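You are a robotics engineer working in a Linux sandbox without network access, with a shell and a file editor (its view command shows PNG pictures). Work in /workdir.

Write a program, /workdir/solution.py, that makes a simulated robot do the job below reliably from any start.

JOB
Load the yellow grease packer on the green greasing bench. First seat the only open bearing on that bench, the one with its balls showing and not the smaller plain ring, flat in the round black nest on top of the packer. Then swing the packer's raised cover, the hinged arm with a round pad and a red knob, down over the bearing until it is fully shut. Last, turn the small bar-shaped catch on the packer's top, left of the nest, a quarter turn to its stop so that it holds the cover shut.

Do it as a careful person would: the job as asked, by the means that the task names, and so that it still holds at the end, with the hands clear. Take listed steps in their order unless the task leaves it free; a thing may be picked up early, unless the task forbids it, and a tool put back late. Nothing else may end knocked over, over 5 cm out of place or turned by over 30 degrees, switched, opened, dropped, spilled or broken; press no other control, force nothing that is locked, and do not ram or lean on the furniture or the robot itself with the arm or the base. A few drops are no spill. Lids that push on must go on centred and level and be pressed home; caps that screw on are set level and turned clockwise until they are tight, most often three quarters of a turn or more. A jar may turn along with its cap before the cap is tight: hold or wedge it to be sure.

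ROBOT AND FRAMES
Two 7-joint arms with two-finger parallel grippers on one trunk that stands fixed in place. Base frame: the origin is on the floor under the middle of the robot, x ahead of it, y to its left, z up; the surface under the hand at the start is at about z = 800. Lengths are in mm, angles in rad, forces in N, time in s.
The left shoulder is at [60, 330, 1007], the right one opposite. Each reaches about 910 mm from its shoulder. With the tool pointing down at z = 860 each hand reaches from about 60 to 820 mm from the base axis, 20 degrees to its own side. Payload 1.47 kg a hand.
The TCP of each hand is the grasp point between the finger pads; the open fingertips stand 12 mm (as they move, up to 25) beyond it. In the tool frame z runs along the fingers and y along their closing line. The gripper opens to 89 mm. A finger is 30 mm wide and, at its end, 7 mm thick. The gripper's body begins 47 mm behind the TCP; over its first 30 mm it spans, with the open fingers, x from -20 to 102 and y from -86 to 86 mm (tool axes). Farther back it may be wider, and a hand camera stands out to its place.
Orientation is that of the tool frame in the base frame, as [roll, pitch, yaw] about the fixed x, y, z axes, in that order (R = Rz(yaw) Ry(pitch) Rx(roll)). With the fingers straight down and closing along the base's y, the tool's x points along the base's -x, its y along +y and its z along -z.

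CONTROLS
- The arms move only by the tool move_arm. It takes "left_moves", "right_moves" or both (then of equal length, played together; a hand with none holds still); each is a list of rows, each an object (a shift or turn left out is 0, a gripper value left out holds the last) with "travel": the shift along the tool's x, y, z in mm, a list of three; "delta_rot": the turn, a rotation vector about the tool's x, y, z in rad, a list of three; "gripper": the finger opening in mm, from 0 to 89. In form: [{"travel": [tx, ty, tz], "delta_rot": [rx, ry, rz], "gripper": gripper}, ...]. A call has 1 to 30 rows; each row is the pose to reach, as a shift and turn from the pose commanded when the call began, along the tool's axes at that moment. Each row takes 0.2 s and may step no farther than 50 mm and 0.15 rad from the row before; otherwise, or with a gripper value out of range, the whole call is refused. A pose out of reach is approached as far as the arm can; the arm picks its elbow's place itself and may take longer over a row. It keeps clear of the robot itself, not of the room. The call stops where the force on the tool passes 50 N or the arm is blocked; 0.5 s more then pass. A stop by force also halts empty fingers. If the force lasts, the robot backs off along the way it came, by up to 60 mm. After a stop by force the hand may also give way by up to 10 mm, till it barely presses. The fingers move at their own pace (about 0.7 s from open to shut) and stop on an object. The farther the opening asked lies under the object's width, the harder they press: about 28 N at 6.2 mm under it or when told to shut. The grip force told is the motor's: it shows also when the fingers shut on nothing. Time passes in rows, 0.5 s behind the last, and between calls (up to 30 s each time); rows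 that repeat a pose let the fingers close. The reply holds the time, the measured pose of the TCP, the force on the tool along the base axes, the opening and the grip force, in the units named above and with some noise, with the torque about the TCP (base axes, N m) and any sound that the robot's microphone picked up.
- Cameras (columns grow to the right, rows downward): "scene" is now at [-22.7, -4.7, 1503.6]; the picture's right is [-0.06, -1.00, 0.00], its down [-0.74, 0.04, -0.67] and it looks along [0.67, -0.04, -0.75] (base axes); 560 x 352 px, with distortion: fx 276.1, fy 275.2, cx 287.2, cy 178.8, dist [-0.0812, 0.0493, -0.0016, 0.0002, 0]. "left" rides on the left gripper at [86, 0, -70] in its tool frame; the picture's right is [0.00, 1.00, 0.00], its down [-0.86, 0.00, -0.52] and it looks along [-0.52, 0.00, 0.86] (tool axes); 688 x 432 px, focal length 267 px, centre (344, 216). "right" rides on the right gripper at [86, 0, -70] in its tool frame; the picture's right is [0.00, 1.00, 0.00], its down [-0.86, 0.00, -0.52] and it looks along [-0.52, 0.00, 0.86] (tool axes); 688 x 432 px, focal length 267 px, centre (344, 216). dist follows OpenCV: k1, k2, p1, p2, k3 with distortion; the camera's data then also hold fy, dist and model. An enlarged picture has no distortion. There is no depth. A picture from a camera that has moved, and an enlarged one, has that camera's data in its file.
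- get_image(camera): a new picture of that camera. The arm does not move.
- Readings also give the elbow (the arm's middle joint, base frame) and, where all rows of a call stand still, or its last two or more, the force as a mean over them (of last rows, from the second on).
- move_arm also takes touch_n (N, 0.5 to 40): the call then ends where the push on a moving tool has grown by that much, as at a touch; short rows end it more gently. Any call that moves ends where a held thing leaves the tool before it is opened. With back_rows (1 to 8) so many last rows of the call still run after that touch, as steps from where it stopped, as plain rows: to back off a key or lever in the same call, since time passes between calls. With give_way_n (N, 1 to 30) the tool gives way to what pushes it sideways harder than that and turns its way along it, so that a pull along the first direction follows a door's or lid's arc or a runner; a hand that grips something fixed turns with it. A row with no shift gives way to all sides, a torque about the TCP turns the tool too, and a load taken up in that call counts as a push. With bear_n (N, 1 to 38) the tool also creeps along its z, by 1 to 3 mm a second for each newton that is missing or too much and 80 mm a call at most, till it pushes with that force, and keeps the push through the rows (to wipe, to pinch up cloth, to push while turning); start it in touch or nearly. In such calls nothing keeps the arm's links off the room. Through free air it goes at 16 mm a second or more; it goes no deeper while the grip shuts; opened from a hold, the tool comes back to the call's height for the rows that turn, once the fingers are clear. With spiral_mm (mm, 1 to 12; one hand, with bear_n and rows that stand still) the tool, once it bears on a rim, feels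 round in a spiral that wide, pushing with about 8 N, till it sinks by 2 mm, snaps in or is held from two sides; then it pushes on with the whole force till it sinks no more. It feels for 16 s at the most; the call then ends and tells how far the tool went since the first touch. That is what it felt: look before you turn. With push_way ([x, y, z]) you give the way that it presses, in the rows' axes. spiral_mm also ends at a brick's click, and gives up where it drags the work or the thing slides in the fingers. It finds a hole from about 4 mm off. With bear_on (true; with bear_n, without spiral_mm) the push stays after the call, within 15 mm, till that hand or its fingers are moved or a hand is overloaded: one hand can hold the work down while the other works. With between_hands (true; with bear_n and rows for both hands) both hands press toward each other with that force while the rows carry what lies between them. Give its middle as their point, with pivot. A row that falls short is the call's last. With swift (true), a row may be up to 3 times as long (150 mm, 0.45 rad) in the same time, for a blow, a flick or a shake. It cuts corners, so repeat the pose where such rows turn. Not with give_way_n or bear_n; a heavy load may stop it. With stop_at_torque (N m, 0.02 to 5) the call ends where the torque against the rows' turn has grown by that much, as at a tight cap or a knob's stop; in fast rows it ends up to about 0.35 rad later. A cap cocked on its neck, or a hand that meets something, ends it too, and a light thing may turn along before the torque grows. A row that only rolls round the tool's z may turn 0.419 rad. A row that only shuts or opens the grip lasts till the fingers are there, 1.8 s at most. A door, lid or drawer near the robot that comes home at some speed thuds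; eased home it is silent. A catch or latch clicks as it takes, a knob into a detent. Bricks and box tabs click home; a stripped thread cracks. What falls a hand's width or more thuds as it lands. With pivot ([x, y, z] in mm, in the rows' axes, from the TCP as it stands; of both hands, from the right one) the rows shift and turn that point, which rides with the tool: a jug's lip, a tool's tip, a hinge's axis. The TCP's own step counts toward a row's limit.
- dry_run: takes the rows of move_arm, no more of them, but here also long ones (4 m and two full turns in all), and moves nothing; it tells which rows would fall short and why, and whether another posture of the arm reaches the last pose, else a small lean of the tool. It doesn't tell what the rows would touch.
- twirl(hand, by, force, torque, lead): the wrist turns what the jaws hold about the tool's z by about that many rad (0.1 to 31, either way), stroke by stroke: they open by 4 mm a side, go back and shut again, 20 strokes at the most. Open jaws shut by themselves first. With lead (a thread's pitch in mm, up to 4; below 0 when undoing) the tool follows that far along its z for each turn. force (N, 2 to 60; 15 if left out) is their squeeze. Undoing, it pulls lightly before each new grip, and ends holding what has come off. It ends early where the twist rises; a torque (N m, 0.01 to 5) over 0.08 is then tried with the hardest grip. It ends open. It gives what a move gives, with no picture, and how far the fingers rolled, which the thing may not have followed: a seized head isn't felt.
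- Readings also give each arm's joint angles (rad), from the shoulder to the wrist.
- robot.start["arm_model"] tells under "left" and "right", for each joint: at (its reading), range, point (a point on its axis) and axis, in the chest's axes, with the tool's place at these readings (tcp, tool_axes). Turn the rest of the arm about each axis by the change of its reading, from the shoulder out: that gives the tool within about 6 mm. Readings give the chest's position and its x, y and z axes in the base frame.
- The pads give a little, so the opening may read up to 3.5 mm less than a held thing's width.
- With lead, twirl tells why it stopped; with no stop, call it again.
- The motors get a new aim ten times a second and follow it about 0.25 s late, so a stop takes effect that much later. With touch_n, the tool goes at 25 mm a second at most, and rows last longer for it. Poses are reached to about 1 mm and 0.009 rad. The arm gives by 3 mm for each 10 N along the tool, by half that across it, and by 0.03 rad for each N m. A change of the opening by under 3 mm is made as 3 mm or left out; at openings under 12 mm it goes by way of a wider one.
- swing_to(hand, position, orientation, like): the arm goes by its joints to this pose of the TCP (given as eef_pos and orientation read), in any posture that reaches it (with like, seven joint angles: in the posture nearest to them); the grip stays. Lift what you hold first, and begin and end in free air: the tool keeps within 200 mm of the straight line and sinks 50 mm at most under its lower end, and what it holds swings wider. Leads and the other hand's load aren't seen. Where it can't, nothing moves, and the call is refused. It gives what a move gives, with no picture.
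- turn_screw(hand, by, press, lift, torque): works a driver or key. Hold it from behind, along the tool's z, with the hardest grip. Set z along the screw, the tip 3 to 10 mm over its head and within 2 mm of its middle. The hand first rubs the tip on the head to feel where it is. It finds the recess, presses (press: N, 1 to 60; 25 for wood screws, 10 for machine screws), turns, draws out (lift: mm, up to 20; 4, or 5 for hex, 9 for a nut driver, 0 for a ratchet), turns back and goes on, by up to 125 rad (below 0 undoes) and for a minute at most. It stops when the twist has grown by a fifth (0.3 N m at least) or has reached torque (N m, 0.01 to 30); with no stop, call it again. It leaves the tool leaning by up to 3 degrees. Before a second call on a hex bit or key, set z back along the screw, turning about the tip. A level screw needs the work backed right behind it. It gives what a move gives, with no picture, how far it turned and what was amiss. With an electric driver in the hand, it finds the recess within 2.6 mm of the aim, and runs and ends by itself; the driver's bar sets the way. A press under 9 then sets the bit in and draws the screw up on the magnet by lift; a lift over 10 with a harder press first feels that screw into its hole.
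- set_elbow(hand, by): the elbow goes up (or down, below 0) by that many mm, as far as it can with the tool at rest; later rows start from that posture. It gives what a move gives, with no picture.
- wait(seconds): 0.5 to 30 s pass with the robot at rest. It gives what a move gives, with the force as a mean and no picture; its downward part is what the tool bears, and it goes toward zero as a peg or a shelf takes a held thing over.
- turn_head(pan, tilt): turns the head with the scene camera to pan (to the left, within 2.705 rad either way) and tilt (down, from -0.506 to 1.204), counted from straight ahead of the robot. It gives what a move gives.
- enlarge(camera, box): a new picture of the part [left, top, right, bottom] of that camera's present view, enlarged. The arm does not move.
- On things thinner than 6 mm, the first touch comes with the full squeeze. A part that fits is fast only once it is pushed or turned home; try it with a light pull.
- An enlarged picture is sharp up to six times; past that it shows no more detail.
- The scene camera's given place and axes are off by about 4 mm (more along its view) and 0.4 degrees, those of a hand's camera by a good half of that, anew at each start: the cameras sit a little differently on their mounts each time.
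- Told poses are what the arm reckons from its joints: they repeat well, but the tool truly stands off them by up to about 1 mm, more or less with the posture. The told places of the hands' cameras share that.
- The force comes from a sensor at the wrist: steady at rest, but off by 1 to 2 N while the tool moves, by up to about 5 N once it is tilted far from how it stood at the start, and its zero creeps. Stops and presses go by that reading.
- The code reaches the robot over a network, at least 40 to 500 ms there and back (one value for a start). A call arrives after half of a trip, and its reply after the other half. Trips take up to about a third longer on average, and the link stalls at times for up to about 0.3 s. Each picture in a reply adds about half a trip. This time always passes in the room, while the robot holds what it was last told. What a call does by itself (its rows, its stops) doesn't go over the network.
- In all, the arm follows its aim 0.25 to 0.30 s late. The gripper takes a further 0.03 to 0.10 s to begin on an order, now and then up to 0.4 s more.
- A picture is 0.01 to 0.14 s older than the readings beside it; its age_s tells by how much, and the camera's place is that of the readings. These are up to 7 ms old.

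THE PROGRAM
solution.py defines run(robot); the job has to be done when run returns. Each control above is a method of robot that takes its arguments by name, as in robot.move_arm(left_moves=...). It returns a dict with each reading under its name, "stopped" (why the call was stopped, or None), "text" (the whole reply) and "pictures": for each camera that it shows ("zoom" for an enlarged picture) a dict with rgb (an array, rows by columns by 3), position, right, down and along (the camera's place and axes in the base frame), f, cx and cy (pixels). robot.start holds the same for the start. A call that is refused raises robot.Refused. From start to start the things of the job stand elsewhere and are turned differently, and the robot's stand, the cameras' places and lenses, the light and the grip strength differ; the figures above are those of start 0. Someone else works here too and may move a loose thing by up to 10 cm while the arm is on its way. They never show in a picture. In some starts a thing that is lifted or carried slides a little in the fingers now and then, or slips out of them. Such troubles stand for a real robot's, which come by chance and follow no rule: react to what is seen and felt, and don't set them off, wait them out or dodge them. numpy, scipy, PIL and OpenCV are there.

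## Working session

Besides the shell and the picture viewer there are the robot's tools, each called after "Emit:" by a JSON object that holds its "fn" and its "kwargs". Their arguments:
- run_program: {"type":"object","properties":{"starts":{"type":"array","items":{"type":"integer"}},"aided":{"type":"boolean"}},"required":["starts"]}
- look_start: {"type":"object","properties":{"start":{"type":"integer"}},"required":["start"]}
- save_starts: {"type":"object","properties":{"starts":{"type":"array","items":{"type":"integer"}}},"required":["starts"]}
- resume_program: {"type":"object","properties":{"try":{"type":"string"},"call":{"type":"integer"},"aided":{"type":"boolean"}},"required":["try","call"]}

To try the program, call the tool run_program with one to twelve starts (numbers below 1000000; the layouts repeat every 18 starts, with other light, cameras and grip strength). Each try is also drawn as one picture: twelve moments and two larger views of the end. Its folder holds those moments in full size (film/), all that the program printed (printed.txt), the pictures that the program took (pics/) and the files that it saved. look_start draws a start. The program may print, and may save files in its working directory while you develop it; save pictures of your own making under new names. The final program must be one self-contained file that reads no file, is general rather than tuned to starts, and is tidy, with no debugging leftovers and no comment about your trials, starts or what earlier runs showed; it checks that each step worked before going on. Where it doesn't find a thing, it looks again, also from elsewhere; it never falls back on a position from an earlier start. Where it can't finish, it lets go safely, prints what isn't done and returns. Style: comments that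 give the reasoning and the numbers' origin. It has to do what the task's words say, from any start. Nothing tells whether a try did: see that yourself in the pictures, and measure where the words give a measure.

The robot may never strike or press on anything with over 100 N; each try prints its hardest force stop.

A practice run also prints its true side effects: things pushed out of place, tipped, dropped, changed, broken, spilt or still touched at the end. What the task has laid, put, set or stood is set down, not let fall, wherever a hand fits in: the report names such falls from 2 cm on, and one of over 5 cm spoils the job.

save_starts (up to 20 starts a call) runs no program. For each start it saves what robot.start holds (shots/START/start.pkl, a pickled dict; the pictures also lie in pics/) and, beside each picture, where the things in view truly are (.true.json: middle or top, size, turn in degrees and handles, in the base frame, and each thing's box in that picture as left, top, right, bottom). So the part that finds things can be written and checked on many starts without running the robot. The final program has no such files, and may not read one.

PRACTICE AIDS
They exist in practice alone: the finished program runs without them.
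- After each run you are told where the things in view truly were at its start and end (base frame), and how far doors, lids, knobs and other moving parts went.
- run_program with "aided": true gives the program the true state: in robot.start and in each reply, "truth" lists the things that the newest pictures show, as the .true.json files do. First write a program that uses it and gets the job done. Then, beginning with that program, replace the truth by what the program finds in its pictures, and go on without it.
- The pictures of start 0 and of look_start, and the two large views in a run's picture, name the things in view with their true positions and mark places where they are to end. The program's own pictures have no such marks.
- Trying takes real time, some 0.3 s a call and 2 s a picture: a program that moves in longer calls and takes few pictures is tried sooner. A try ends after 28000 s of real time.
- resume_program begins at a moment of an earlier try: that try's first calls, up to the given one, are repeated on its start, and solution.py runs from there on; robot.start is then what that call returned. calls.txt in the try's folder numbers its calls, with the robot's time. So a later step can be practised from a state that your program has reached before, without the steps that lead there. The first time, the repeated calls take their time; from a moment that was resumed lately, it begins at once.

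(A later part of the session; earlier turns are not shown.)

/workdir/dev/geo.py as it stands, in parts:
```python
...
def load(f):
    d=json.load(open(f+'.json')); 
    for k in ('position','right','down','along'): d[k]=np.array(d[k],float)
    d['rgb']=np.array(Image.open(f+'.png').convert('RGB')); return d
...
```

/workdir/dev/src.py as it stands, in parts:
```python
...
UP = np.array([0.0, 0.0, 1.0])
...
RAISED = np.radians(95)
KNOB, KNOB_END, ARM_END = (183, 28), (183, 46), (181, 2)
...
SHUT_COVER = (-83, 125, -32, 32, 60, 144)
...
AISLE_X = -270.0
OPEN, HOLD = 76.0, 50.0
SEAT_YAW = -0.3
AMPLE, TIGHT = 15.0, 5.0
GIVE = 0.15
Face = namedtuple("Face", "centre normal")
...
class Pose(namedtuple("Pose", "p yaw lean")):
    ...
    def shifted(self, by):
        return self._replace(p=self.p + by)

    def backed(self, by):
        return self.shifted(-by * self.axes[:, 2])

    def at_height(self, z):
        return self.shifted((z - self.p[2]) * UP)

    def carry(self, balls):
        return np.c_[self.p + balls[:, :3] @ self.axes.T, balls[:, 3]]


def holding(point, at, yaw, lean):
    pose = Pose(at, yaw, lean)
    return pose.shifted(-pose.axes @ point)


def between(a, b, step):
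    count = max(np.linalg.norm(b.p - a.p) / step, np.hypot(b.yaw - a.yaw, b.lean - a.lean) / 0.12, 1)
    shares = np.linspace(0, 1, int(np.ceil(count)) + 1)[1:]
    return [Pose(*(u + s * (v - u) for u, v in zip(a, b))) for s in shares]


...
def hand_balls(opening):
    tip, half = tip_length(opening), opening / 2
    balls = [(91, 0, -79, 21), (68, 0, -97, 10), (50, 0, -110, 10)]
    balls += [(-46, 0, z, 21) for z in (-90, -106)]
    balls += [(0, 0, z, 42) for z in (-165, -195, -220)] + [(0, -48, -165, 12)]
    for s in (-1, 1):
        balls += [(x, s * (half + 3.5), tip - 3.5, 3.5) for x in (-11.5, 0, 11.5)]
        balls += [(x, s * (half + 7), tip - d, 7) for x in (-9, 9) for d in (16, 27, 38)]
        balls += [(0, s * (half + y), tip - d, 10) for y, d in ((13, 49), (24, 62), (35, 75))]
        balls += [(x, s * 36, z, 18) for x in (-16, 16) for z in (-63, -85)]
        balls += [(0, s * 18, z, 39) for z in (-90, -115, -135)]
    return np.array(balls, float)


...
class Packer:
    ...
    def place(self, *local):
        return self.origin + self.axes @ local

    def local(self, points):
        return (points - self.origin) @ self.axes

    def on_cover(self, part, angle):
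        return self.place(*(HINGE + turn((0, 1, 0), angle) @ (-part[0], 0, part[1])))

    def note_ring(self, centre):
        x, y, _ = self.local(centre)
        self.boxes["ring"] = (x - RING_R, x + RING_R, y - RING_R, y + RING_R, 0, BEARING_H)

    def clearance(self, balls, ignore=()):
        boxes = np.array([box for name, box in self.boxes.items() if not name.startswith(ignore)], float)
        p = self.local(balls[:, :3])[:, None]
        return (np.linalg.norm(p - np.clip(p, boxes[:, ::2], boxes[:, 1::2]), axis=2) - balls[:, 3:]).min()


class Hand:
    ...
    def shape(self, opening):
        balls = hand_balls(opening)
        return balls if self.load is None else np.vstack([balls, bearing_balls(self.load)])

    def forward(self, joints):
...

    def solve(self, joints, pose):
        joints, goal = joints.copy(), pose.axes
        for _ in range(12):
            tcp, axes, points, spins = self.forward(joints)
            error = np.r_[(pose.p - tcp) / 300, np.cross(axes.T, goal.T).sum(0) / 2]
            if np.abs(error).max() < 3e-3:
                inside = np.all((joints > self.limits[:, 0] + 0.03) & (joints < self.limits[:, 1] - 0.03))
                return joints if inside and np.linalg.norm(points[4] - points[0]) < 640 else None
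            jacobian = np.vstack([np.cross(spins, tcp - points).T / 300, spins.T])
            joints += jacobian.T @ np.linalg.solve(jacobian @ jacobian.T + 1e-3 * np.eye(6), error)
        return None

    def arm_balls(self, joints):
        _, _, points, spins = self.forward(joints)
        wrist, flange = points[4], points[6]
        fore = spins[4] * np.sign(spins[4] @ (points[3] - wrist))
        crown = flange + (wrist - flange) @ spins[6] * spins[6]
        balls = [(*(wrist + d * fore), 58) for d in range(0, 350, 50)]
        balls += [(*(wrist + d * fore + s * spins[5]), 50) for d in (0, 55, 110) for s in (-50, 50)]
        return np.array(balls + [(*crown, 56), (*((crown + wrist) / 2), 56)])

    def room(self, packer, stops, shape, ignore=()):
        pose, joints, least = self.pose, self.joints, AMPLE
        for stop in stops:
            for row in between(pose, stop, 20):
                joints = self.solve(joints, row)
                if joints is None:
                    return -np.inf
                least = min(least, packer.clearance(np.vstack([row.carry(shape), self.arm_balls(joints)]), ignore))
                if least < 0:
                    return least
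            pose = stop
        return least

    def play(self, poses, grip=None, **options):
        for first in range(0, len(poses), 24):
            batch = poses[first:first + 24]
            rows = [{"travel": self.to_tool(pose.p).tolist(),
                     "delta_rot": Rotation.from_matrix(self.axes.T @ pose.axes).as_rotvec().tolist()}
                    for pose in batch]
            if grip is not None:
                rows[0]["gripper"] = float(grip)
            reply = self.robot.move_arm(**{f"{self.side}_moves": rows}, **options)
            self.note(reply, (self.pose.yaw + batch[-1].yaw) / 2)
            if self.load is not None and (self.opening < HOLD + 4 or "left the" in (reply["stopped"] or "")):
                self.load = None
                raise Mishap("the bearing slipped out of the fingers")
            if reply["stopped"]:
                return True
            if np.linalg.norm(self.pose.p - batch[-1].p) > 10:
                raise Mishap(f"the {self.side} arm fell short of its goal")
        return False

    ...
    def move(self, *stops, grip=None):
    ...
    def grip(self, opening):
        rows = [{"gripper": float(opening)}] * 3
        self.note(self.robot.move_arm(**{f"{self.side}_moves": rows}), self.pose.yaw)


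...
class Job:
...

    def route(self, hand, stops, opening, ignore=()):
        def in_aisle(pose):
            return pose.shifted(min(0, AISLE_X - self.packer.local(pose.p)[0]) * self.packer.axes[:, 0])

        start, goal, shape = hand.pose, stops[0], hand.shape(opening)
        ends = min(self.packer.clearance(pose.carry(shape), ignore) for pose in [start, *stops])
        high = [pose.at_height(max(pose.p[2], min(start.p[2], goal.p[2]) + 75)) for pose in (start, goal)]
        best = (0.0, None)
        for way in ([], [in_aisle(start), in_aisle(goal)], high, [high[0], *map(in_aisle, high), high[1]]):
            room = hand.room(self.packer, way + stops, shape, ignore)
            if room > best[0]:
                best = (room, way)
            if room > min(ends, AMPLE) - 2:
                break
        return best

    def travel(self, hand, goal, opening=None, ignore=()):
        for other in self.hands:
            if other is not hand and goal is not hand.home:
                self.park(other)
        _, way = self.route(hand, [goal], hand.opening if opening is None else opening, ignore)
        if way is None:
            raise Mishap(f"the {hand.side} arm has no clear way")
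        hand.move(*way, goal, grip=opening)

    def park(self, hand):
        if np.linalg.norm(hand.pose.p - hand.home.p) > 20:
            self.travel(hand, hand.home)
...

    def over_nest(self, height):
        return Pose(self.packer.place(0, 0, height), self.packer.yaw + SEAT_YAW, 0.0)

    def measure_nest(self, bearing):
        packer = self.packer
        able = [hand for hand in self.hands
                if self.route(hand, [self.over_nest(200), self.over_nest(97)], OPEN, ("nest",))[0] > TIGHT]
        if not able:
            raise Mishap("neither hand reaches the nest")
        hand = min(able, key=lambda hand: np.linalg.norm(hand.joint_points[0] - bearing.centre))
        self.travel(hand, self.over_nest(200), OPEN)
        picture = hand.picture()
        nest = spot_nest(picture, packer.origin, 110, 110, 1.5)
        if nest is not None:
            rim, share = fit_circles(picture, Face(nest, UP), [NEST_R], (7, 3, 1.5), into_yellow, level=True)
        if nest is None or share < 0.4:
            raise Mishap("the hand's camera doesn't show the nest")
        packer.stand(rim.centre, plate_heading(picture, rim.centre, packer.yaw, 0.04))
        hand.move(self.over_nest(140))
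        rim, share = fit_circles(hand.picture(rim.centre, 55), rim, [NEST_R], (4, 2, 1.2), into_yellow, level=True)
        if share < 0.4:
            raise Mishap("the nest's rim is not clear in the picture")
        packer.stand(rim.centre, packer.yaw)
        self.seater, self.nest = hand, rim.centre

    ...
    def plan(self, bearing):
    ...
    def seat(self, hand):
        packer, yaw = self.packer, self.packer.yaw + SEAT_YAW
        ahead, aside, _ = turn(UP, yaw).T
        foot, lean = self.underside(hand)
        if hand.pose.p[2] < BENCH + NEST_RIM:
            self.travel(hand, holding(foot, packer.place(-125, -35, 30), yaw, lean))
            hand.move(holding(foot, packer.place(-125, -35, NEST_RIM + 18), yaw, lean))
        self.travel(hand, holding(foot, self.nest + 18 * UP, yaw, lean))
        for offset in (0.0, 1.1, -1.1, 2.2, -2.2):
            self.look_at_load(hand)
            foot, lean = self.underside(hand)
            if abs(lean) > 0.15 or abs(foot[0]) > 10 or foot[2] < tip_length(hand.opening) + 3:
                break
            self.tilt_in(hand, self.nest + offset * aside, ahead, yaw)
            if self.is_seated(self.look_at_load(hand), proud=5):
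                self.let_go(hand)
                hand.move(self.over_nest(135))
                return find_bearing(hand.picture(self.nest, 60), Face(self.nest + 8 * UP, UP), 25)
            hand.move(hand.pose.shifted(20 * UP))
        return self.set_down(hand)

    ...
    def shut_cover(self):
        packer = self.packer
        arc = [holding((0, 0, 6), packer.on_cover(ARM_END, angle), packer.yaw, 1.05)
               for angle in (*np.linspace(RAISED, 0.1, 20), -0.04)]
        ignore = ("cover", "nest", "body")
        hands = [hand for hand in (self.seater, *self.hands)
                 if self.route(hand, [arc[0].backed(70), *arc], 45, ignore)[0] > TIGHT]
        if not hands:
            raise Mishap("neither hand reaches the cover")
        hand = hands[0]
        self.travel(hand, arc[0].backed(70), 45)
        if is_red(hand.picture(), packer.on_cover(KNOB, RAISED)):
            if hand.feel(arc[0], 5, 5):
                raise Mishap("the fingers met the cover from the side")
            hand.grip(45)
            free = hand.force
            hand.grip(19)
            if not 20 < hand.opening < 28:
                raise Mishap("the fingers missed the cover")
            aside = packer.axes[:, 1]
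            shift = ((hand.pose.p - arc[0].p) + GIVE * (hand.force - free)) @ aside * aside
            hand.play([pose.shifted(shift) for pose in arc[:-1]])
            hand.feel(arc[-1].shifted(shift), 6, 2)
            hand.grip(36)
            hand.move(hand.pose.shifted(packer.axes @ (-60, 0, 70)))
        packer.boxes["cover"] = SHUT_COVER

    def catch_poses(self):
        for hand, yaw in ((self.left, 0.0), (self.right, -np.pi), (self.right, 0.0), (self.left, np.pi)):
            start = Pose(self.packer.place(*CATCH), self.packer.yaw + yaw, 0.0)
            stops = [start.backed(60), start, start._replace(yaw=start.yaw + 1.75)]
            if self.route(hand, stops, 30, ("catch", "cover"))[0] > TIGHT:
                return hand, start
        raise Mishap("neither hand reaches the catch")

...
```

Emit:
{"fn": "run_program", "kwargs": {"starts": [0], "aided": true}}

```text
start 0: the program ran to its end; ended at 33 s after 46 calls; force stops 0; side effects: none; picture: runs/010_start0/film.png
truly, at the start (base frame, mm): open bearing middle [270.0, -2.0, 808.0], turned 67.0 degrees; grease packer nest top [615.0, -25.0, 868.0], turned -90.0 degrees; grease packer clamp middle [741.0, -25.0, 1009.0], turned to 95.0 degrees (shut 0.0, open 95.0); grease packer catch middle [571.0, 28.0, 922.0], turned to 90.0 degrees (shut 0.0, open 90.0); shrink freezer power switch middle [510.0, 240.0, 1000.0], turned to 90.0 degrees (shut 0.0, open 90.0); inner ring middle [370.0, 0.0, 808.0], turned 78.0 degrees; inner ring middle [270.0, -2.0, 808.0], turned to -0.0 degrees (shut 0.0, open 360.0); shrink freezer door middle [528.0, 460.0, 990.0], turned to 0.0 degrees (shut 0.0, open 115.0); grease pump lever middle [640.0, -200.0, 1024.0], turned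 to -0.0 degrees (shut 0.0, open 50.0)
truly, at the end (base frame, mm): open bearing middle [270.0, -2.0, 808.0], turned 67.0 degrees; grease packer nest top [615.0, -25.0, 868.0], turned -90.0 degrees; grease packer clamp middle [741.0, -25.0, 1009.0], turned to 95.0 degrees (shut 0.0, open 95.0); grease packer catch middle [571.0, 28.0, 922.0], turned to 90.0 degrees (shut 0.0, open 90.0); shrink freezer door middle [528.0, 460.0, 990.0], turned to 0.0 degrees (shut 0.0, open 115.0); shrink freezer power switch middle [510.0, 240.0, 1000.0], turned to 90.0 degrees (shut 0.0, open 90.0); grease rag middle [360.0, -298.0, 801.0], its own corners [[270.0, -232.0, 801.0], [271.0, -233.0, 803.0], [466.0, -272.0, 802.0], [466.0, -269.0, 801.0]], 53% lying open; steel ball middle [670.0, -400.0, 1028.0], turned 90.0 degrees; steel ball middle [670.0, -400.0, 1014.0], turned 90.0 degrees; steel ball middle [670.0, -400.0, 1000.0], turned 90.0 degrees; steel ball middle [670.0, -400.0, 986.0], turned 90.0 degrees; ball dispenser plunger middle [629.0, -400.0, 918.0], slid to -0.0 (shut 0.0, open 23.0)
truly, parts that move: grease packer clamp turns from 0 (shut) to 95 (open) degrees: 95 at the start, 95 to 95 on the way, 95 at the end; grease packer catch turns from 0 (shut) to 90 (open) degrees: 90 at the start, 90 to 90 on the way, 90 at the end; shrink freezer power switch turns from 0 (shut) to 90 (open) degrees: 90 at the start, 90 to 90 on the way, 90 at the end; inner ring turns from 0 (shut) to 360 (open) degrees: -0 at the start, -0 to -0 on the way, -0 at the end; shrink freezer door turns from 0 (shut) to 115 (open) degrees: 0 at the start, 0 to 0 on the way, 0 at the end; grease pump lever turns from 0 (shut) to 50 (open) degrees: -0 at the start, -0 to -0 on the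 way, -0 at the end; ball dispenser plunger slides from 0 (shut) to 23 (open) mm: -0 at the start, -0 to -0 on the way, -0 at the end
008] [0.93] d757 err [  1.9   2.3 -11. ] tilt 0
R ring [-240.1   21.8]
> measure_nest #16 t14
! measure_nest: neither hand reaches the nest
> recover #16 t14
> search #16 t14
V #19 bearing [271.7   0.4 805.7] n [0.005, 0.007] [0.93] d756 err [  1.6   2.3 -10.3] tilt 0
R ring [-240.1   21.8]
> measure_nest #19 t15
! measure_nest: neither hand reaches the nest
> recover #19 t15
> search #19 t15
V #22 bearing [271.8   0.4 805.3] n [0.004, 0.01] [0.94] d756 err [  1.8   2.3 -10.7] tilt 0
R ring [-240.1   21.8]
> measure_nest #22 t17
! measure_nest: neither hand reaches the nest
> recover #22 t17
> search #22 t17
V #25 bearing [271.7   0.4 805.6] n [0.004, 0.004] [0.94] d756 err [  1.6   2.4 -10.4] tilt 0
R ring [-240.1   21.8]
> measure_nest #25 t19
! measure_nest: neither hand reaches the nest
> recover #25 t19
> search #25 t19
V #28 bearing [271.7   0.4 805.5] n [0.005, 0.008] [0.93] d756 err [  1.7   2.3 -10.5] tilt 0
R ring [-240.1   21.8]
> measure_nest #28 t21
! measure_nest: neither hand reaches the nest
> recover #28 t21
> search #28 t21
V #31 bearing [271.7   0.4 805.5] n [0.004, 0.009] [0.93] d756 err [  1.7   2.3 -10.5] tilt 0
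R ring [-240.1   21.8]
> measure_nest #31 t23
! measure_nest: neither hand reaches the nest
> recover #31 t23
> search #31 t23
V #34 bearing [271.6   0.4 805.7] n [0.003, 0.004] [0.92] d756 err [  1.6   2.4 -10.3] tilt 0
R ring [-240.1   21.8]
> measure_nest #34 t25
! measure_nest: neither hand reaches the nest
> recover #34 t25
> search #34 t25
V #37 bearing [271.8   0.4 805.4] n [0.005, 0.006] [0.93] d756 err [  1.8   2.3 -10.6] tilt 0
R ring [-240.1   21.8]
> measure_nest #37 t27
! measure_nest: neither hand reaches the nest
> recover #37 t27
> search #37 t27
V #40 bearing [271.9   0.4 805.2] n [0.004, 0.007] [0.94] d756 err [  1.8   2.4 -10.8] tilt 0
R ring [-240.1   21.8]
> measure_nest #40 t28
! measure_nest: neither hand reaches the nest
> recover #40 t28
> search #40 t28
V #43 bearing [271.6   0.4 805.9] n [0.007, 0.007] [0.93] d756 err [  1.5   2.4 -10.1] tilt 0
R ring [-240.1   21.8]
> measure_nest #43 t30
! measure_nest: neither hand reaches the nest
> recover #43 t30
> search #43 t30
V #46 bearing [271.8   0.4 805.5] n [0.004, 0.009] [0.93] d756 err [  1.7   2.3 -10.5] tilt 0
R ring [-240.1   21.8]
> measure_nest #46 t32
! measure_nest: neither hand reaches the nest
> recover #46 t32
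Not done: seating the bearing, shutting the cover, checking the cover, turning the catch (neither hand reaches the nest).
END t 32.3
```

```bash
cd /workdir && head -12 runs/010_start0/printed.txt && cat > dev/offline.py <<'EOF'
import pickle, json, time, glob
exec(open('/workdir/dev/src.py').read())
np.set_printoptions(suppress=True, precision=1, linewidth=200)
class Fake:
    def __init__(s,i): s.start=pickle.load(open(f'/workdir/shots/{i}/start.pkl','rb'))
def goto(h,*stops):
    for st in stops:
        for row in between(h.pose,st,20):
            j=h.solve(h.joints,row); assert j is not None,row
            h.joints=j
        h.pose=st; h.axes=st.axes
def setup(i):
    job=Job(Fake(i)); T=[]
    for f in glob.glob(f'/workdir/shots/{i}/pics/*.true.json'): T+=json.load(open(f))['things']
    N=np.array([t for t in T if t['name']=='grease packer nest'][0]['top'])
    B=np.array([t for t in T if t['name']=='open bearing'][0]['centre'])
    job.packer=Packer(N,0.0)
    for h in job.hands: goto(h,h.home)
    return job,N,Face(B+8*UP,UP)
def worst(job,h,stops,opening,ignore=()):
    pose,j=h.pose,h.joints; out=(1e9,)
    for st in stops:
        for row in between(pose,st,20):
            j2=h.solve(j,row)
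            if j2 is None: return ('noik',row,j.round(2).tolist())
            j=j2
            for kind,balls in (('hand',row.carry(h.shape(opening))),('arm',h.arm_balls(j))):
                for name,b in job.packer.boxes.items():
                    if name.startswith(ignore): continue
                    p=job.packer.local(balls[:,:3]); b=np.array(b,float)
                    g=np.linalg.norm(p-np.clip(p,b[::2],b[1::2]),axis=1)-balls[:,3]
                    if g.min()<out[0]: out=(round(g.min(),1),name,kind,int(g.argmin()),row.p.round())
        pose=st
    return out
EOF
cat > /tmp/t.py <<'EOF'
exec(open('/workdir/dev/offline.py').read())
job,N,B=setup(0)
for h in job.hands:
    print(h.side,h.joints.round(2).tolist(),worst(job,h,[job.over_nest(200),job.over_nest(97)],OPEN,('nest',)), job.route(h,[job.over_nest(200),job.over_nest(97)],OPEN,('nest',)))
EOF
python3 /tmp/t.py
```

```text
> find_packer #None t0
   #1 t2.7 l n10 [ 270.   420.2 1180.3] [-0.0, -2.24] F [-0.1  0.   0.3] w 88.8 j3,7 -0.384 -2.15   
   #2 t5.2 r n9 [ 269.9 -420.  1179. ] [-0.0, 2.24] F [-0.4 -0.5  0.1] w 88.8 j3,7 -0.403 -2.101   
N find_packer [606. -21. 876.] yaw -0.29 [] err [-9.  4.  0.]
> search #4 t6
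V #7 bearing [271.9   0.4 805.1] n [0.003, 0.01] [0.94] d757 err [  1.9   2.3 -10.9] tilt 0
R ring [-240.1   21.8]
> measure_nest #7 t8
! measure_nest: neither hand reaches the nest
> recover #7 t8
> search #7 t8
V #10 bearing [271.7   0.4 805.5] n [0.006, 0.005] [0.93] d756 err [  1.7   2.4 -10.5] tilt 0
left [0.46, -0.86, -0.38, 2.01, -0.3, 1.93, -2.15] (np.float64(4.1), 'freezer', 'hand', 3, array([ 466.,  168., 1078.])) (np.float64(4.051051732111709), [])
right [0.53, -0.88, -0.4, 2.01, -0.33, 1.95, -2.1] (np.float64(4.7), 'catch wing', 'hand', 42, array([615., -25., 897.])) (np.float64(4.653000380674413), [])
```

```bash
cd /workdir && sed -i 's/\[self.over_nest(200), self.over_nest(97)\], OPEN, ("nest",))/[self.over_nest(200), self.over_nest(115)], OPEN)/' dev/src.py && cat > /tmp/t.py <<'EOF'
exec(open('/workdir/dev/offline.py').read())
for i in range(18):
    job,N,B=setup(i)
    able=[h for h in job.hands if job.route(h,[job.over_nest(200),job.over_nest(115)],OPEN)[0]>TIGHT]
    job.seater=min(able,key=lambda h:np.linalg.norm(h.joint_points[0]-B.centre))
    if i==7: job.packer.note_ring(job.packer.place(-155,166,0))
    h=job.seater; r,way=job.route(h,[job.over_nest(200)],OPEN); goto(h,*way,job.over_nest(200),job.over_nest(140))
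    t=time.time()
    try:
        p,ig=job.plan(B); r,way=job.route(p.hand,p.stops,0 if p.kind=='slide' else OPEN,ig)
        print(i,N[:2],job.packer.local(B.centre),[h.side for h in able],job.seater.side,'|',p.kind,p.hand.side,f'{p.stops[2].yaw:.2f} {p.stops[2].lean} room {r:.1f} way {len(way)} {time.time()-t:.1f}s',job.packer.local(p.stops[-1].p))
    except Mishap as e: print(i,e,time.time()-t)
    packer=job.packer
    arc = [holding((0, 0, 6), packer.on_cover(ARM_END, angle), packer.yaw, 1.05) for angle in (*np.linspace(RAISED, 0.1, 20), -0.04)]
    print('     cover',[(h.side,round(job.route(h,[arc[0].backed(70),*arc],45,("cover","nest","body"))[0],1)) for h in job.hands],end=' ')
    packer.boxes['cover']=SHUT_COVER; goto(h,h.pose.backed(100),h.home)
    hh,st=job.catch_poses(); print('catch',hh.side,st.yaw)
EOF
python3 /tmp/t.py
```

```text
0 [615. -25.] [-345.   23.   16.] ['left', 'right'] right | seat right -0.30 0.0 room 15.0 way 2 0.2s [-345.   23.   29.]
     cover [('left', np.float64(4.8)), ('right', np.float64(5.8))] catch left 0.0
1 [615. -25.] [-333.  -20.   16.] ['left', 'right'] right | seat right -0.30 0.0 room 15.0 way 2 0.2s [-333.  -20.   29.]
     cover [('left', np.float64(4.8)), ('right', np.float64(5.8))] catch left 0.0
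2 [615. -25.] [-119.   -7.   16.] ['left', 'right'] right | seat right 0.30 0.0 room 15.0 way 2 0.2s [-119.   -7.   29.]
     cover [('left', np.float64(4.8)), ('right', np.float64(5.8))] catch left 0.0
3 [615. -75.] [-314.   66.   16.] ['right'] right | seat right -0.30 0.0 room 15.0 way 2 0.2s [-314.   66.   29.]
     cover [('left', np.float64(5.8)), ('right', np.float64(5.8))] catch left 0.0Traceback (most recent call last):
  File "/tmp/t.py", line 5, in <module>
    job.seater=min(able,key=lambda h:np.linalg.norm(h.joint_points[0]-B.centre))
               ~~~^^^^^^^^^^^^^^^^^^^^^^^^^^^^^^^^^^^^^^^^^^^^^^^^^^^^^^^^^^^^^^
ValueError: min() iterable argument is empty
```

```bash
cd /workdir && cat > /tmp/t2.py <<'EOF'
exec(open('/workdir/dev/offline.py').read())
for i in (0,3,4,9,15):
    job,N,B=setup(i); packer=job.packer
    for h in job.hands:
        for z in (200,170,140,115,97):
            j=h.joints
            for row in between(h.pose,job.over_nest(z),20):
                goal=row.axes
                for _ in range(30):
                    tcp, axes, points, spins = h.forward(j)
                    error = np.r_[(row.p - tcp) / 300, np.cross(axes.T, goal.T).sum(0) / 2]
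                    if np.abs(error).max()<3e-3: break
                    J = np.vstack([np.cross(spins, tcp - points).T / 300, spins.T]); j=j+J.T @ np.linalg.solve(J @ J.T + 1e-3 * np.eye(6), error)
            print(i,N[:2],h.side,z,round(np.linalg.norm(points[4]-points[0])),round(np.abs(error).max(),3),j.round(2).tolist())
job,N,B=setup(0); packer=job.packer
arc = [holding((0, 0, 6), packer.on_cover(ARM_END, angle), packer.yaw, 1.05) for angle in (*np.linspace(RAISED, 0.1, 20), -0.04)]
for h in job.hands: print(worst(job,h,[arc[0].backed(70),*arc],45,("cover","nest","body")))
print(job.left.joint_points)
EOF
python3 /tmp/t2.py; grep -n -i "reach\|short" runs/00[2-7]*/printed.txt | cut -c1-260 | head -40
```

```text
0 [615. -25.] left 200 631 0.0 [0.72, 0.76, -0.31, 0.88, 0.21, 1.53, -2.96]
0 [615. -25.] left 170 620 0.0 [0.74, 0.74, -0.31, 1.0, 0.21, 1.43, -2.97]
0 [615. -25.] left 140 610 0.0 [0.75, 0.74, -0.31, 1.09, 0.21, 1.34, -2.97]
0 [615. -25.] left 115 602 0.003 [0.76, 0.74, -0.31, 1.16, 0.22, 1.27, -2.98]
0 [615. -25.] left 97 598 0.003 [0.76, 0.75, -0.31, 1.2, 0.22, 1.23, -2.98]
0 [615. -25.] right 200 607 0.0 [0.74, 0.62, -0.39, 1.12, 0.23, 1.44, -2.45]
0 [615. -25.] right 170 596 0.0 [0.76, 0.62, -0.39, 1.21, 0.23, 1.35, -2.46]
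0 [615. -25.] right 140 586 0.003 [0.77, 0.62, -0.39, 1.29, 0.24, 1.27, -2.47]
0 [615. -25.] right 115 579 0.003 [0.77, 0.64, -0.39, 1.34, 0.25, 1.21, -2.47]
0 [615. -25.] right 97 574 0.003 [0.78, 0.65, -0.38, 1.37, 0.25, 1.16, -2.48]
3 [615. -75.] left 200 646 0.022 [0.66, 1.08, -0.2, 0.3, 0.18, 1.77, -2.84]
3 [615. -75.] left 170 646 0.002 [0.78, 0.98, -0.46, 0.59, 0.38, 1.61, -2.92]
3 [615. -75.] left 140 637 0.0 [0.82, 0.94, -0.47, 0.78, 0.38, 1.49, -2.94]
3 [615. -75.] left 115 631 0.0 [0.85, 0.93, -0.47, 0.87, 0.38, 1.41, -2.96]
3 [615. -75.] left 97 627 0.0 [0.86, 0.93, -0.47, 0.92, 0.38, 1.36, -2.96]
3 [615. -75.] right 200 586 0.003 [0.69, 0.51, -0.37, 1.29, 0.18, 1.37, -2.51]
3 [615. -75.] right 170 574 0.003 [0.7, 0.51, -0.37, 1.37, 0.19, 1.29, -2.52]
3 [615. -75.] right 140 564 0.002 [0.7, 0.53, -0.36, 1.44, 0.19, 1.21, -2.53]
3 [615. -75.] right 115 557 0.002 [0.71, 0.55, -0.36, 1.48, 0.2, 1.15, -2.53]
3 [615. -75.] right 97 552 0.002 [0.71, 0.56, -0.36, 1.51, 0.21, 1.11, -2.54]
4 [665. -25.] left 200 618 0.128 [0.54, 0.97, -0.03, 0.51, 0.03, 1.66, -2.92]
4 [665. -25.] left 170 649 0.028 [0.55, 0.93, -0.05, 0.66, 0.04, 1.54, -2.92]
4 [665. -25.] left 140 649 0.003 [0.55, 1.11, -0.08, 0.4, 0.07, 1.63, -2.93]
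4 [665. -25.] left 115 644 0.001 [0.58, 1.02, -0.14, 0.64, 0.12, 1.48, -2.95]
4 [665. -25.] left 97 640 0.001 [0.59, 1.0, -0.14, 0.73, 0.12, 1.42, -2.95]
4 [665. -25.] right 200 647 0.002 [0.65, 0.98, -0.64, 0.54, 0.53, 1.7, -2.51]
4 [665. -25.] right 170 638 0.0 [0.73, 0.93, -0.66, 0.76, 0.51, 1.57, -2.55]
4 [665. -25.] right 140 629 0.0 [0.77, 0.91, -0.66, 0.89, 0.51, 1.47, -2.57]
4 [665. -25.] right 115 623 0.0 [0.79, 0.91, -0.66, 0.97, 0.52, 1.4, -2.59]
4 [665. -25.] right 97 619 0.0 [0.8, 0.92, -0.66, 1.01, 0.52, 1.36, -2.6]
9 [615.  25.] left 200 608 0.0 [0.83, 0.65, -0.55, 1.12, 0.32, 1.45, -3.1]
9 [615.  25.] left 170 596 0.0 [0.85, 0.65, -0.55, 1.21, 0.32, 1.37, -3.11]
9 [615.  25.] left 140 587 0.0 [0.87, 0.66, -0.54, 1.29, 0.33, 1.29, -3.12]
9 [615.  25.] left 115 580 0.0 [0.87, 0.67, -0.54, 1.33, 0.34, 1.23, -3.13]
9 [615.  25.] left 97 575 0.003 [0.87, 0.68, -0.53, 1.37, 0.35, 1.18, -3.13]
9 [615.  25.] right 200 630 0.0 [0.57, 0.74, -0.01, 0.89, 0.01, 1.52, -2.27]
9 [615.  25.] right 170 619 0.0 [0.58, 0.72, -0.01, 1.01, 0.01, 1.42, -2.28]
9 [615.  25.] right 140 610 0.0 [0.58, 0.71, -0.01, 1.1, 0.01, 1.33, -2.28]
9 [615.  25.] right 115 602 0.003 [0.58, 0.72, -0.01, 1.17, 0.01, 1.26, -2.28]
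9 [615.  25.] right 97 597 0.003 [0.58, 0.73, -0.02, 1.2, 0.01, 1.21, -2.28]
15 [665.  25.] left 200 647 0.002 [0.67, 1.0, -0.73, 0.54, 0.6, 1.72, -3.13]
15 [665.  25.] left 170 638 0.0 [0.76, 0.95, -0.75, 0.76, 0.59, 1.59, -3.17]
15 [665.  25.] left 140 630 0.0 [0.81, 0.94, -0.76, 0.89, 0.59, 1.49, -3.2]
15 [665.  25.] left 115 623 0.0 [0.83, 0.94, -0.75, 0.96, 0.59, 1.42, -3.21]
15 [665.  25.] left 97 619 0.0 [0.84, 0.95, -0.75, 1.01, 0.6, 1.38, -3.22]
15 [665.  25.] right 200 618 0.126 [0.55, 0.97, -0.06, 0.5, 0.05, 1.66, -2.33]
15 [665.  25.] right 170 648 0.028 [0.57, 0.93, -0.12, 0.66, 0.09, 1.54, -2.34]
15 [665.  25.] right 140 649 0.003 [0.57, 1.12, -0.19, 0.4, 0.17, 1.63, -2.35]
15 [665.  25.] right 115 644 0.001 [0.64, 1.03, -0.32, 0.64, 0.28, 1.49, -2.39]
15 [665.  25.] right 97 640 0.001 [0.66, 1.02, -0.33, 0.73, 0.28, 1.43, -2.4]
(np.float64(4.8), 'freezer', 'hand', 28, array([ 508.,  162., 1143.]))
(np.float64(5.8), 'catch bar', 'hand', 37, array([542., -25., 908.]))
[[  59.8  329.8 1007. ]
 [  59.8  329.8 1007. ]
 [   7.5  390.6 1288.8]
 [  48.1  360.5 1302.9]
 [ 310.7  168.3 1434.8]
 [ 310.7  168.3 1434.8]
 [ 371.5  122.2 1338. ]]
runs/004_start0/printed.txt:68:{'stopped': None, 'text': 'right hand would fall short: row 1 (row 1: the arm is stretched; short by 99.0 mm and 0.0 rad; no clear posture reaches the last pose from here)', 'right hand would fall short': 'row 1 (row 1: the arm i
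runs/005_start0/printed.txt:13:left hand out of reach, approached as far as the arm can: row 1 (row 1: joint 2, 7 at its end (1 is at the shoulder); short by 5.0 mm and 0.105 rad)
```

```bash
cd /workdir && python3 - <<'EOF'
import re
s=open('dev/src.py').read()
def rep(a,b,n=1):
    global s
    assert s.count(a)==n,(a,s.count(a))
    s=s.replace(a,b)
rep("SEAT_YAW = -0.3\nAMPLE, TIGHT = 15.0, 5.0","SEAT_YAW = -0.22\nWIDE, AMPLE, TIGHT = 35.0, 15.0, 5.0")
rep("""        balls += [(x, s * 36, z, 18) for x in (-16, 16) for z in (-63, -85)]
""","""        balls += [(0, s * y, -67, 20) for y in (12, 36)] + [(x, s * 36, -95, 18) for x in (-16, 16)]
""")
rep("""        balls += [(0, s * 18, z, 39) for z in (-90, -115, -135)]""","""        balls += [(0, s * 18, z, 39) for z in (-108, -135)]""")
a=s.index("    def solve(self"); b=s.index("    def arm_balls")
s=s[:a]+'''    def solve(self, joints, pose):
        goal, free = pose.axes, np.ones(7)
        for _ in range(15):
            tcp, axes, points, spins = self.forward(joints)
            error = np.r_[(pose.p - tcp) / 300, np.cross(axes.T, goal.T).sum(0) / 2]
            if np.abs(error).max() < 3e-3:
                easy = np.linalg.norm(points[4] - points[0]) < 638 and abs(spins[3][2]) < 0.6
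                return joints if easy else None
            jacobian = np.vstack([np.cross(spins, tcp - points).T / 300, spins.T]) * free
            wanted = joints + jacobian.T @ np.linalg.solve(jacobian @ jacobian.T + 1e-3 * np.eye(6), error)
            joints = wanted.clip(self.limits[:, 0] + 0.04, self.limits[:, 1] - 0.04)
            free *= joints == wanted
        return None

'''+s[b:]
a=s.index("    def room(self"); b=s.index("    def play(self")
s=s[:a]+'''    def room(self, packer, start, stops, shape, ignore):
        (pose, joints), least = start, WIDE
        for stop in stops:
            for row in between(pose, stop, 20):
                joints = self.solve(joints, row)
                if joints is None:
                    return 0.0, None
                least = min(least, packer.clearance(np.vstack([row.carry(shape), self.arm_balls(joints)]), ignore))
                if least <= 0:
                    return 0.0, None
            pose = stop
        return least, (pose, joints)

'''+s[b:]
a=s.index("        start, goal, shape = hand.pose"); b=s.index("    def travel(self")
s=s[:a]+'''        start, goal, shape = hand.pose, stops[0], hand.shape(opening)
        ends = min(WIDE, *(self.packer.clearance(pose.carry(shape), ignore) for pose in (start, goal)))
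        high = [pose.at_height(max(pose.p[2], min(start.p[2], goal.p[2]) + 75)) for pose in (start, goal)]
        best, best_way, arrival = 0.0, None, None
        for way in ([], [in_aisle(start), in_aisle(goal)], high, [high[0], *map(in_aisle, high), high[1]]):
            room, end = hand.room(self.packer, (start, hand.joints), [*way, goal], shape, ignore)
            if room > best + 1:
                best, best_way, arrival = room, way, end
            if best > 0.8 * ends:
                break
        if arrival is not None:
            best = min(best, hand.room(self.packer, arrival, stops[1:], shape, ignore)[0])
        return best, best_way

'''+s[b:]
rep("""    def over_nest(self, height):
        return Pose(self.packer.place(0, 0, height),""","""    def over_nest(self, height, back=0):
        return Pose(self.packer.place(-back, 0, height),""")
rep("[self.over_nest(200), self.over_nest(115)]","[self.over_nest(190, 50), self.over_nest(135)]")
rep("self.travel(hand, self.over_nest(200), OPEN)","self.travel(hand, self.over_nest(190, 50), OPEN)")
rep("hand.move(self.over_nest(140))","hand.move(self.over_nest(175, 10), self.over_nest(135))")
rep("[arc[0].backed(70), *arc], 45, ignore)","[arc[0].backed(70), *arc], 32, ignore)")
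rep("hand.grip(36)","hand.grip(32)")
open('dev/src.py','w').write(s)
EOF
sed -i 's/\[job.over_nest(200),job.over_nest(115)\]/[job.over_nest(190,50),job.over_nest(135)]/; s/job.route(h,\[job.over_nest(200)\],OPEN); goto(h,\*way,job.over_nest(200),job.over_nest(140))/job.route(h,[job.over_nest(190,50)],OPEN); goto(h,*way,job.over_nest(190,50),job.over_nest(175,10),job.over_nest(135))/; s/\*arc\],45,/*arc],32,/; s/round(job.route/round(float(job.route/; s/"body"))\[0\],1)/"body"))[0]),1)/' /tmp/t.py; python3 /tmp/t.py
```

```text
Traceback (most recent call last):
  File "/tmp/t.py", line 5, in <module>
    job.seater=min(able,key=lambda h:np.linalg.norm(h.joint_points[0]-B.centre))
               ~~~^^^^^^^^^^^^^^^^^^^^^^^^^^^^^^^^^^^^^^^^^^^^^^^^^^^^^^^^^^^^^^
ValueError: min() iterable argument is empty
```

```bash
cd /workdir && cat > /tmp/t2.py <<'EOF'
exec(open('/workdir/dev/offline.py').read())
for i in (0,15):
  job,N,B=setup(i)
  for h in job.hands:
    print(h.side,h.joints.round(2).tolist(),h.forward(h.joints)[3][3],worst(job,h,[job.over_nest(190,50)],OPEN), job.route(h,[job.over_nest(190,50)],OPEN)[0])
    r,w=job.route(h,[job.over_nest(190,50)],OPEN)
    if w is not None:
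        goto(h,*w,job.over_nest(190,50)); print('  ',worst(job,h,[job.over_nest(135)],OPEN),worst(job,h,[job.over_nest(175,10),job.over_nest(135),job.over_nest(97)],OPEN,('nest',)))
EOF
python3 /tmp/t2.py
```

```text
left [0.46, -0.86, -0.38, 2.01, -0.3, 1.93, -2.15] [ 0.2  0.9 -0.3] (np.float64(25.6), 'freezer', 'hand', 3, array([ 443.,  159., 1069.])) 25.60515329742315
   (np.float64(0.8), 'catch wing', 'hand', 33, array([602., -25., 949.])) (np.float64(7.7), 'catch wing', 'hand', 29, array([608., -25., 962.]))
right [0.53, -0.88, -0.4, 2.01, -0.33, 1.95, -2.1] [-0.3  0.9  0.3] (np.float64(29.3), 'catch wing', 'hand', 29, array([565., -25., 990.])) 29.282524197318963
   (np.float64(0.8), 'catch wing', 'hand', 33, array([602., -25., 949.])) (np.float64(7.7), 'catch wing', 'hand', 29, array([608., -25., 962.]))
left [0.79, -0.97, -0.46, 1.99, -0.42, 2.03, -1.93] [ 0.5  0.8 -0.4] (np.float64(29.3), 'catch wing', 'hand', 29, array([615.,  25., 990.])) 29.282524197318963
   (np.float64(0.8), 'catch wing', 'hand', 33, array([652.,  25., 949.])) (np.float64(7.7), 'catch wing', 'hand', 29, array([658.,  25., 962.]))
right [0.54, -0.88, -0.4, 2.01, -0.33, 1.95, -2.1] [-0.3  0.9  0.3] (np.float64(29.3), 'catch wing', 'hand', 29, array([615.,  25., 990.])) 29.282524197318963
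   ('noik', Pose(p=array([652.5,  25. , 948.8]), yaw=np.float64(-0.22), lean=np.float64(0.0)), [0.69, 0.87, -0.32, 0.79, 0.25, 1.5, -2.46]) ('noik', Pose(p=array([641.7,  25. , 980. ]), yaw=np.float64(-0.22), lean=np.float64(0.0)), [0.71, 0.82, -0.33, 0.82, 0.24, 1.53, -2.45])
```

```bash
cd /workdir && python3 - <<'EOF'
s=open('dev/src.py').read()
def rep(a,b,n=1):
    global s
    assert s.count(a)==n,(a,s.count(a))
    s=s.replace(a,b)
rep("""    def over_nest(self, height, back=0):
        return Pose(self.packer.place(-back, 0, height),""","""    def over_nest(self, height, x=0, y=0):
        return Pose(self.packer.place(x, y, height),""")
rep("""        able = [hand for hand in self.hands
                if self.route(hand, [self.over_nest(190, 50), self.over_nest(135)], OPEN)[0] > TIGHT]""","""        able = [hand for hand in self.hands
                if self.route(hand, [self.over_nest(195, -50, -25), self.over_nest(135)], OPEN)[0] > TIGHT]""")
rep("self.over_nest(190, 50), OPEN)","self.over_nest(195, -50, -25), OPEN)")
rep("hand.move(self.over_nest(175, 10), self.over_nest(135))","hand.move(self.over_nest(135))")
open('dev/src.py','w').write(s)
EOF
sed -i 's/over_nest(190,50)/over_nest(195,-50,-25)/g; s/job.over_nest(175,10),//' /tmp/t.py; python3 /tmp/t.py
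```

```text
Traceback (most recent call last):
  File "/tmp/t.py", line 5, in <module>
    job.seater=min(able,key=lambda h:np.linalg.norm(h.joint_points[0]-B.centre))
               ~~~^^^^^^^^^^^^^^^^^^^^^^^^^^^^^^^^^^^^^^^^^^^^^^^^^^^^^^^^^^^^^^
ValueError: min() iterable argument is empty
```

```bash
cd /workdir && cat > /tmp/t2.py <<'EOF'
exec(open('/workdir/dev/offline.py').read())
job,N,B=setup(0)
h=job.right
print(hand_balls(76)[[29,33]])
for yaw in (-0.1,-0.22,-0.3,-0.4):
  print(yaw,[round(float(job.packer.clearance(Pose(job.packer.place(0,0,z),yaw,0).carry(hand_balls(76)),('nest',))),1) for z in (180,160,150,140,135,120,110,97)])
print(job.route(h,[job.over_nest(195,-50,-25),job.over_nest(135)],OPEN), worst(job,h,[job.over_nest(195,-50,-25),job.over_nest(135)],OPEN))
EOF
python3 /tmp/t2.py
```

```text
[[11.5 41.5 13.6  3.5]
 [ 9.  45.   1.1  7. ]]
-0.1 [21.9, 8.8, 7.6, 6.7, 6.7, 6.7, 6.7, 6.7]
-0.22 [24.4, 13.3, 12.8, 12.2, 12.2, 12.2, 12.2, 12.2]
-0.3 [26.5, 16.5, 16.3, 15.8, 15.8, 15.8, 15.8, 15.8]
-0.4 [29.4, 20.8, 20.7, 20.4, 20.4, 20.4, 20.4, 19.9]
(np.float64(4.66122644443894), []) (np.float64(4.7), 'catch wing', 'hand', 33, array([605., -30., 947.]))
```

```bash
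cd /workdir && python3 - <<'EOF'
s=open('dev/src.py').read()
def rep(a,b,n=1):
    global s
    assert s.count(a)==n,(a,s.count(a))
    s=s.replace(a,b)
rep("""        able = [hand for hand in self.hands
                if self.route(hand, [self.over_nest(195, -50, -25), self.over_nest(135)], OPEN)[0] > TIGHT]""","""        stops = [self.over_nest(195, -50, -25), self.over_nest(150, -10, -25), self.over_nest(135)]
        able = [hand for hand in self.hands if self.route(hand, stops, OPEN)[0] > TIGHT]""")
rep("self.travel(hand, self.over_nest(195, -50, -25), OPEN)","self.travel(hand, stops[0], OPEN)")
rep("""        hand.move(self.over_nest(135))
        rim""","""        hand.move(self.over_nest(150, -10, -25), self.over_nest(135))
        rim""")
open('dev/src.py','w').write(s)
EOF
sed -i 's/job.over_nest(135)/job.over_nest(150,-10,-25),job.over_nest(135)/g' /tmp/t.py; python3 /tmp/t.py
```

```text
0 [615. -25.] [-345.   23.   16.] ['left', 'right'] right | seat right -0.15 0.0 room 13.1 way 2 0.2s [-345.   23.   29.]
     cover [('left', 10.2), ('right', 0.0)] catch left 0.0
1 [615. -25.] [-333.  -20.   16.] ['left', 'right'] right | seat right -0.15 0.0 room 13.1 way 2 0.2s [-333.  -20.   29.]
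     cover [('left', 10.2), ('right', 10.2)] catch left 0.0
2 [615. -25.] [-119.   -7.   16.] ['left', 'right'] right | seat right 0.30 0.0 room 13.1 way 2 0.2s [-119.   -7.   29.]
     cover [('left', 10.2), ('right', 0.0)] catch left 0.0
3 [615. -75.] [-314.   66.   16.] ['right'] right | seat right -0.15 0.0 room 13.1 way 2 0.2s [-314.   66.   29.]
     cover [('left', 10.2), ('right', 10.2)] catch left 0.0
4 [665. -25.] [-290. -135.   16.] ['right'] right | seat right -1.80 0.0 room 5.1 way 0 0.9s [-290. -135.   29.]
     cover [('left', 10.2), ('right', 0.0)] Traceback (most recent call last):
  File "/tmp/t.py", line 16, in <module>
    packer.boxes['cover']=SHUT_COVER; goto(h,h.pose.backed(100),h.home)
                                      ~~~~^^^^^^^^^^^^^^^^^^^^^^^^^^^^^
  File "<string>", line 9, in goto
AssertionError: Pose(p=array([665., -25., 975.]), yaw=np.float64(-0.22), lean=np.float64(0.0))
```

```bash
cd /workdir && python3 - <<'EOF'
s=open('dev/src.py').read()
def rep(a,b,n=1):
    global s
    assert s.count(a)==n,(a,s.count(a))
    s=s.replace(a,b)
a=s.index("    def route(self"); b=s.index("    def travel(self")
s=s[:a]+'''    def route(self, hand, stops, opening, ignore=()):
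        packer, shape = self.packer, hand.shape(opening)

        def side_step(pose):
            x, y, z = packer.local(pose.p)
            return [pose.shifted(packer.axes @ (-10, -25, 0))] if np.hypot(x, y) < 20 and z < 170 else []

        def in_aisle(pose):
            return pose.shifted(min(0, AISLE_X - packer.local(pose.p)[0]) * packer.axes[:, 0])

        leaving, entering = side_step(hand.pose), side_step(stops[0])
        ends = [[hand.pose, *leaving][-1], [*entering, stops[0]][0]]
        high = [pose.at_height(max(pose.p[2], min(end.p[2] for end in ends) + 75)) for pose in ends]
        enough = 0.8 * min(WIDE, *(packer.clearance(pose.carry(shape), ignore) for pose in (hand.pose, stops[0])))
        best, best_way, arrival = 0.0, None, None
        for middle in ([], [*map(in_aisle, ends)], high, [high[0], *map(in_aisle, high), high[1]]):
            way = [*leaving, *middle, *entering]
            room, end = hand.room(packer, (hand.pose, hand.joints), [*way, stops[0]], shape, ignore)
            if room > best + 1:
                best, best_way, arrival = room, way, end
            if best > max(enough, TIGHT):
                break
        if arrival is not None:
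            best = min(best, hand.room(packer, arrival, stops[1:], shape, ignore)[0])
        return best, best_way

'''+s[b:]
rep("""        stops = [self.over_nest(195, -50, -25), self.over_nest(150, -10, -25), self.over_nest(135)]
        able = [hand for hand in self.hands if self.route(hand, stops, OPEN)[0] > TIGHT]""","""        able = [hand for hand in self.hands if self.route(hand, [self.over_nest(135)], OPEN)[0] > TIGHT]""")
rep("self.travel(hand, stops[0], OPEN)","self.travel(hand, self.over_nest(195, -50, -25), OPEN)")
rep("hand.move(self.over_nest(150, -10, -25), self.over_nest(135))","self.travel(hand, self.over_nest(135))")
open('dev/src.py','w').write(s)
EOF
cat > /tmp/t.py <<'EOF'
exec(open('/workdir/dev/offline.py').read())
def trav(job,h,g,o=OPEN,ig=()):
    r,way=job.route(h,[g],o,ig); goto(h,*way,g); return f'{r:.0f}/{len(way)}'
for i in range(18):
    job,N,B=setup(i)
    able=[h for h in job.hands if job.route(h,[job.over_nest(135)],OPEN)[0]>TIGHT]
    job.seater=min(able,key=lambda h:np.linalg.norm(h.joint_points[0]-B.centre))
    if i==7: job.packer.note_ring(job.packer.place(-155,166,0))
    h=job.seater; o=[trav(job,h,job.over_nest(195,-50,-25)),trav(job,h,job.over_nest(135))]
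    t=time.time()
    try:
        p,ig=job.plan(B); r,way=job.route(p.hand,p.stops,0 if p.kind=='slide' else OPEN,ig)
        print(i,N[:2],job.packer.local(B.centre),[h.side for h in able],job.seater.side,o,'|',p.kind,p.hand.side,f'{p.stops[2].yaw:.2f} {p.stops[2].lean} room {r:.1f} way {len(way)} {time.time()-t:.1f}s',job.packer.local(p.stops[-1].p))
    except Mishap as e: print(i,e,time.time()-t)
    packer=job.packer
    arc = [holding((0, 0, 6), packer.on_cover(ARM_END, angle), packer.yaw, 1.05) for angle in (*np.linspace(RAISED, 0.1, 20), -0.04)]
    print('     cover',[(h.side,round(float(job.route(h,[arc[0].backed(70),*arc],32,("cover","nest","body"))[0]),1)) for h in job.hands],end=' ')
    packer.boxes['cover']=SHUT_COVER; goto(h,job.over_nest(135,-100,-25),h.home)
    hh,st=job.catch_poses(); print('catch',hh.side,st.yaw)
EOF
python3 /tmp/t.py
```

```text
0 [615. -25.] [-345.   23.   16.] ['left', 'right'] right ['35/0', '12/1'] | seat right -0.15 0.0 room 12.2 way 1 0.1s [-345.   23.   29.]
     cover [('left', 10.2), ('right', 10.2)] catch left 0.0
1 [615. -25.] [-333.  -20.   16.] ['left', 'right'] right ['35/0', '12/1'] | seat right -0.15 0.0 room 13.3 way 1 0.1s [-333.  -20.   29.]
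     cover [('left', 10.2), ('right', 10.2)] catch left 0.0
2 [615. -25.] [-119.   -7.   16.] ['left', 'right'] right ['35/0', '12/1'] | seat right 0.30 0.0 room 13.3 way 3 0.2s [-119.   -7.   29.]
     cover [('left', 10.2), ('right', 0.0)] catch left 0.0
3 [615. -75.] [-314.   66.   16.] ['right'] right ['35/0', '12/1'] | seat right -0.15 0.0 room 13.3 way 3 0.2s [-314.   66.   29.]
     cover [('left', 10.2), ('right', 10.2)] catch left 0.0
4 [665. -25.] [-290. -135.   16.] ['right'] right ['35/0', '12/1'] | seat right -0.15 0.0 room 13.3 way 1 0.1s [-290. -135.   29.]
     cover [('left', 10.2), ('right', 0.0)] catch left 0.0
5 [615. -25.] [-164.  402.   16.] ['left', 'right'] left ['33/0', '12/1'] | relay left -0.15 0.2 room 13.3 way 3 0.3s [-165.3  402.2   29.2]
     cover [('left', 0.0), ('right', 10.2)] catch left 0.0
6 [665. -25.] [-137.  253.   16.] ['right'] right ['35/0', '12/1'] | relay right -0.15 0.6 room 13.3 way 3 0.2s [-141.7  253.7   30.3]
     cover [('left', 10.2), ('right', 0.0)] catch left 0.0
7 [615. -25.] [ 45. 168.  16.] ['left', 'right'] left ['33/0', '12/1'] | slide right 0.30 0.5 room 11.0 way 2 0.8s [-93.1 149.1  38.2]
     cover [('left', 0.0), ('right', 10.2)] catch left 0.0
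8 [615. -25.] [-237.    4.   16.] ['left', 'right'] right ['35/0', '12/1'] | seat right -0.15 0.0 room 11.9 way 1 0.1s [-237.    4.   29.]
     cover [('left', 10.2), ('right', 0.0)] catch left 0.0
9 [615.  25.] [-252. -104.   16.] ['left', 'right'] right ['35/0', '12/1'] | seat right -0.15 0.0 room 13.3 way 1 0.1s [-252. -104.   29.]
     cover [('left', 10.2), ('right', 10.2)] catch left 0.0
10 [565. -25.] [-318. -153.   16.] ['left', 'right'] right ['35/0', '12/1'] | seat right -0.15 0.0 room 13.3 way 1 0.1s [-318. -153.   29.]
     cover [('left', 10.2), ('right', 10.2)] catch left 0.0
11 [615.  25.] [-169.   -7.   16.] ['left', 'right'] left ['35/0', '12/1'] | seat left -0.15 0.0 room 12.2 way 1 0.1s [-169.   -7.   29.]
     cover [('left', 0.0), ('right', 10.2)] catch left 0.0
12 [615. -25.] [-167.  130.   16.] ['left', 'right'] left ['33/0', '12/1'] | seat left -0.15 0.0 room 13.3 way 3 0.2s [-167.  130.   29.]
     cover [('left', 0.0), ('right', 10.2)] catch left 0.0
13 [615. -75.] [-302.    1.   16.] ['right'] right ['35/0', '12/1'] | seat right -0.15 0.0 room 13.3 way 1 0.1s [-302.    1.   29.]
     cover [('left', 10.2), ('right', 0.0)] catch left 0.0
14 [565. -25.] [-269. -137.   16.] ['left', 'right'] right ['35/0', '12/1'] | seat right -0.15 0.0 room 13.3 way 1 0.1s [-269. -137.   29.]
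     cover [('left', 10.2), ('right', 10.2)] catch left 0.0
15 [665.  25.] [-140.   25.   16.] ['left'] left ['35/0', '12/1'] | seat left -0.30 0.0 room 13.3 way 3 0.2s [-140.   25.   29.]
     cover [('left', 0.0), ('right', 10.2)] catch left 0.0
16 [565.  25.] [-156.  219.   16.] ['left', 'right'] left ['35/2', '12/1'] | relay left -0.45 0.2 room 13.3 way 3 0.2s [-157.2  219.6   29.2]
     cover [('left', 0.0), ('right', 10.2)] catch left 0.0
17 [615. -25.] [-147.   29.   16.] ['left', 'right'] left ['33/0', '12/1'] | seat left -0.30 0.0 room 13.3 way 3 0.2s [-147.   29.   29.]
     cover [('left', 0.0), ('right', 10.2)] catch left 0.0
```

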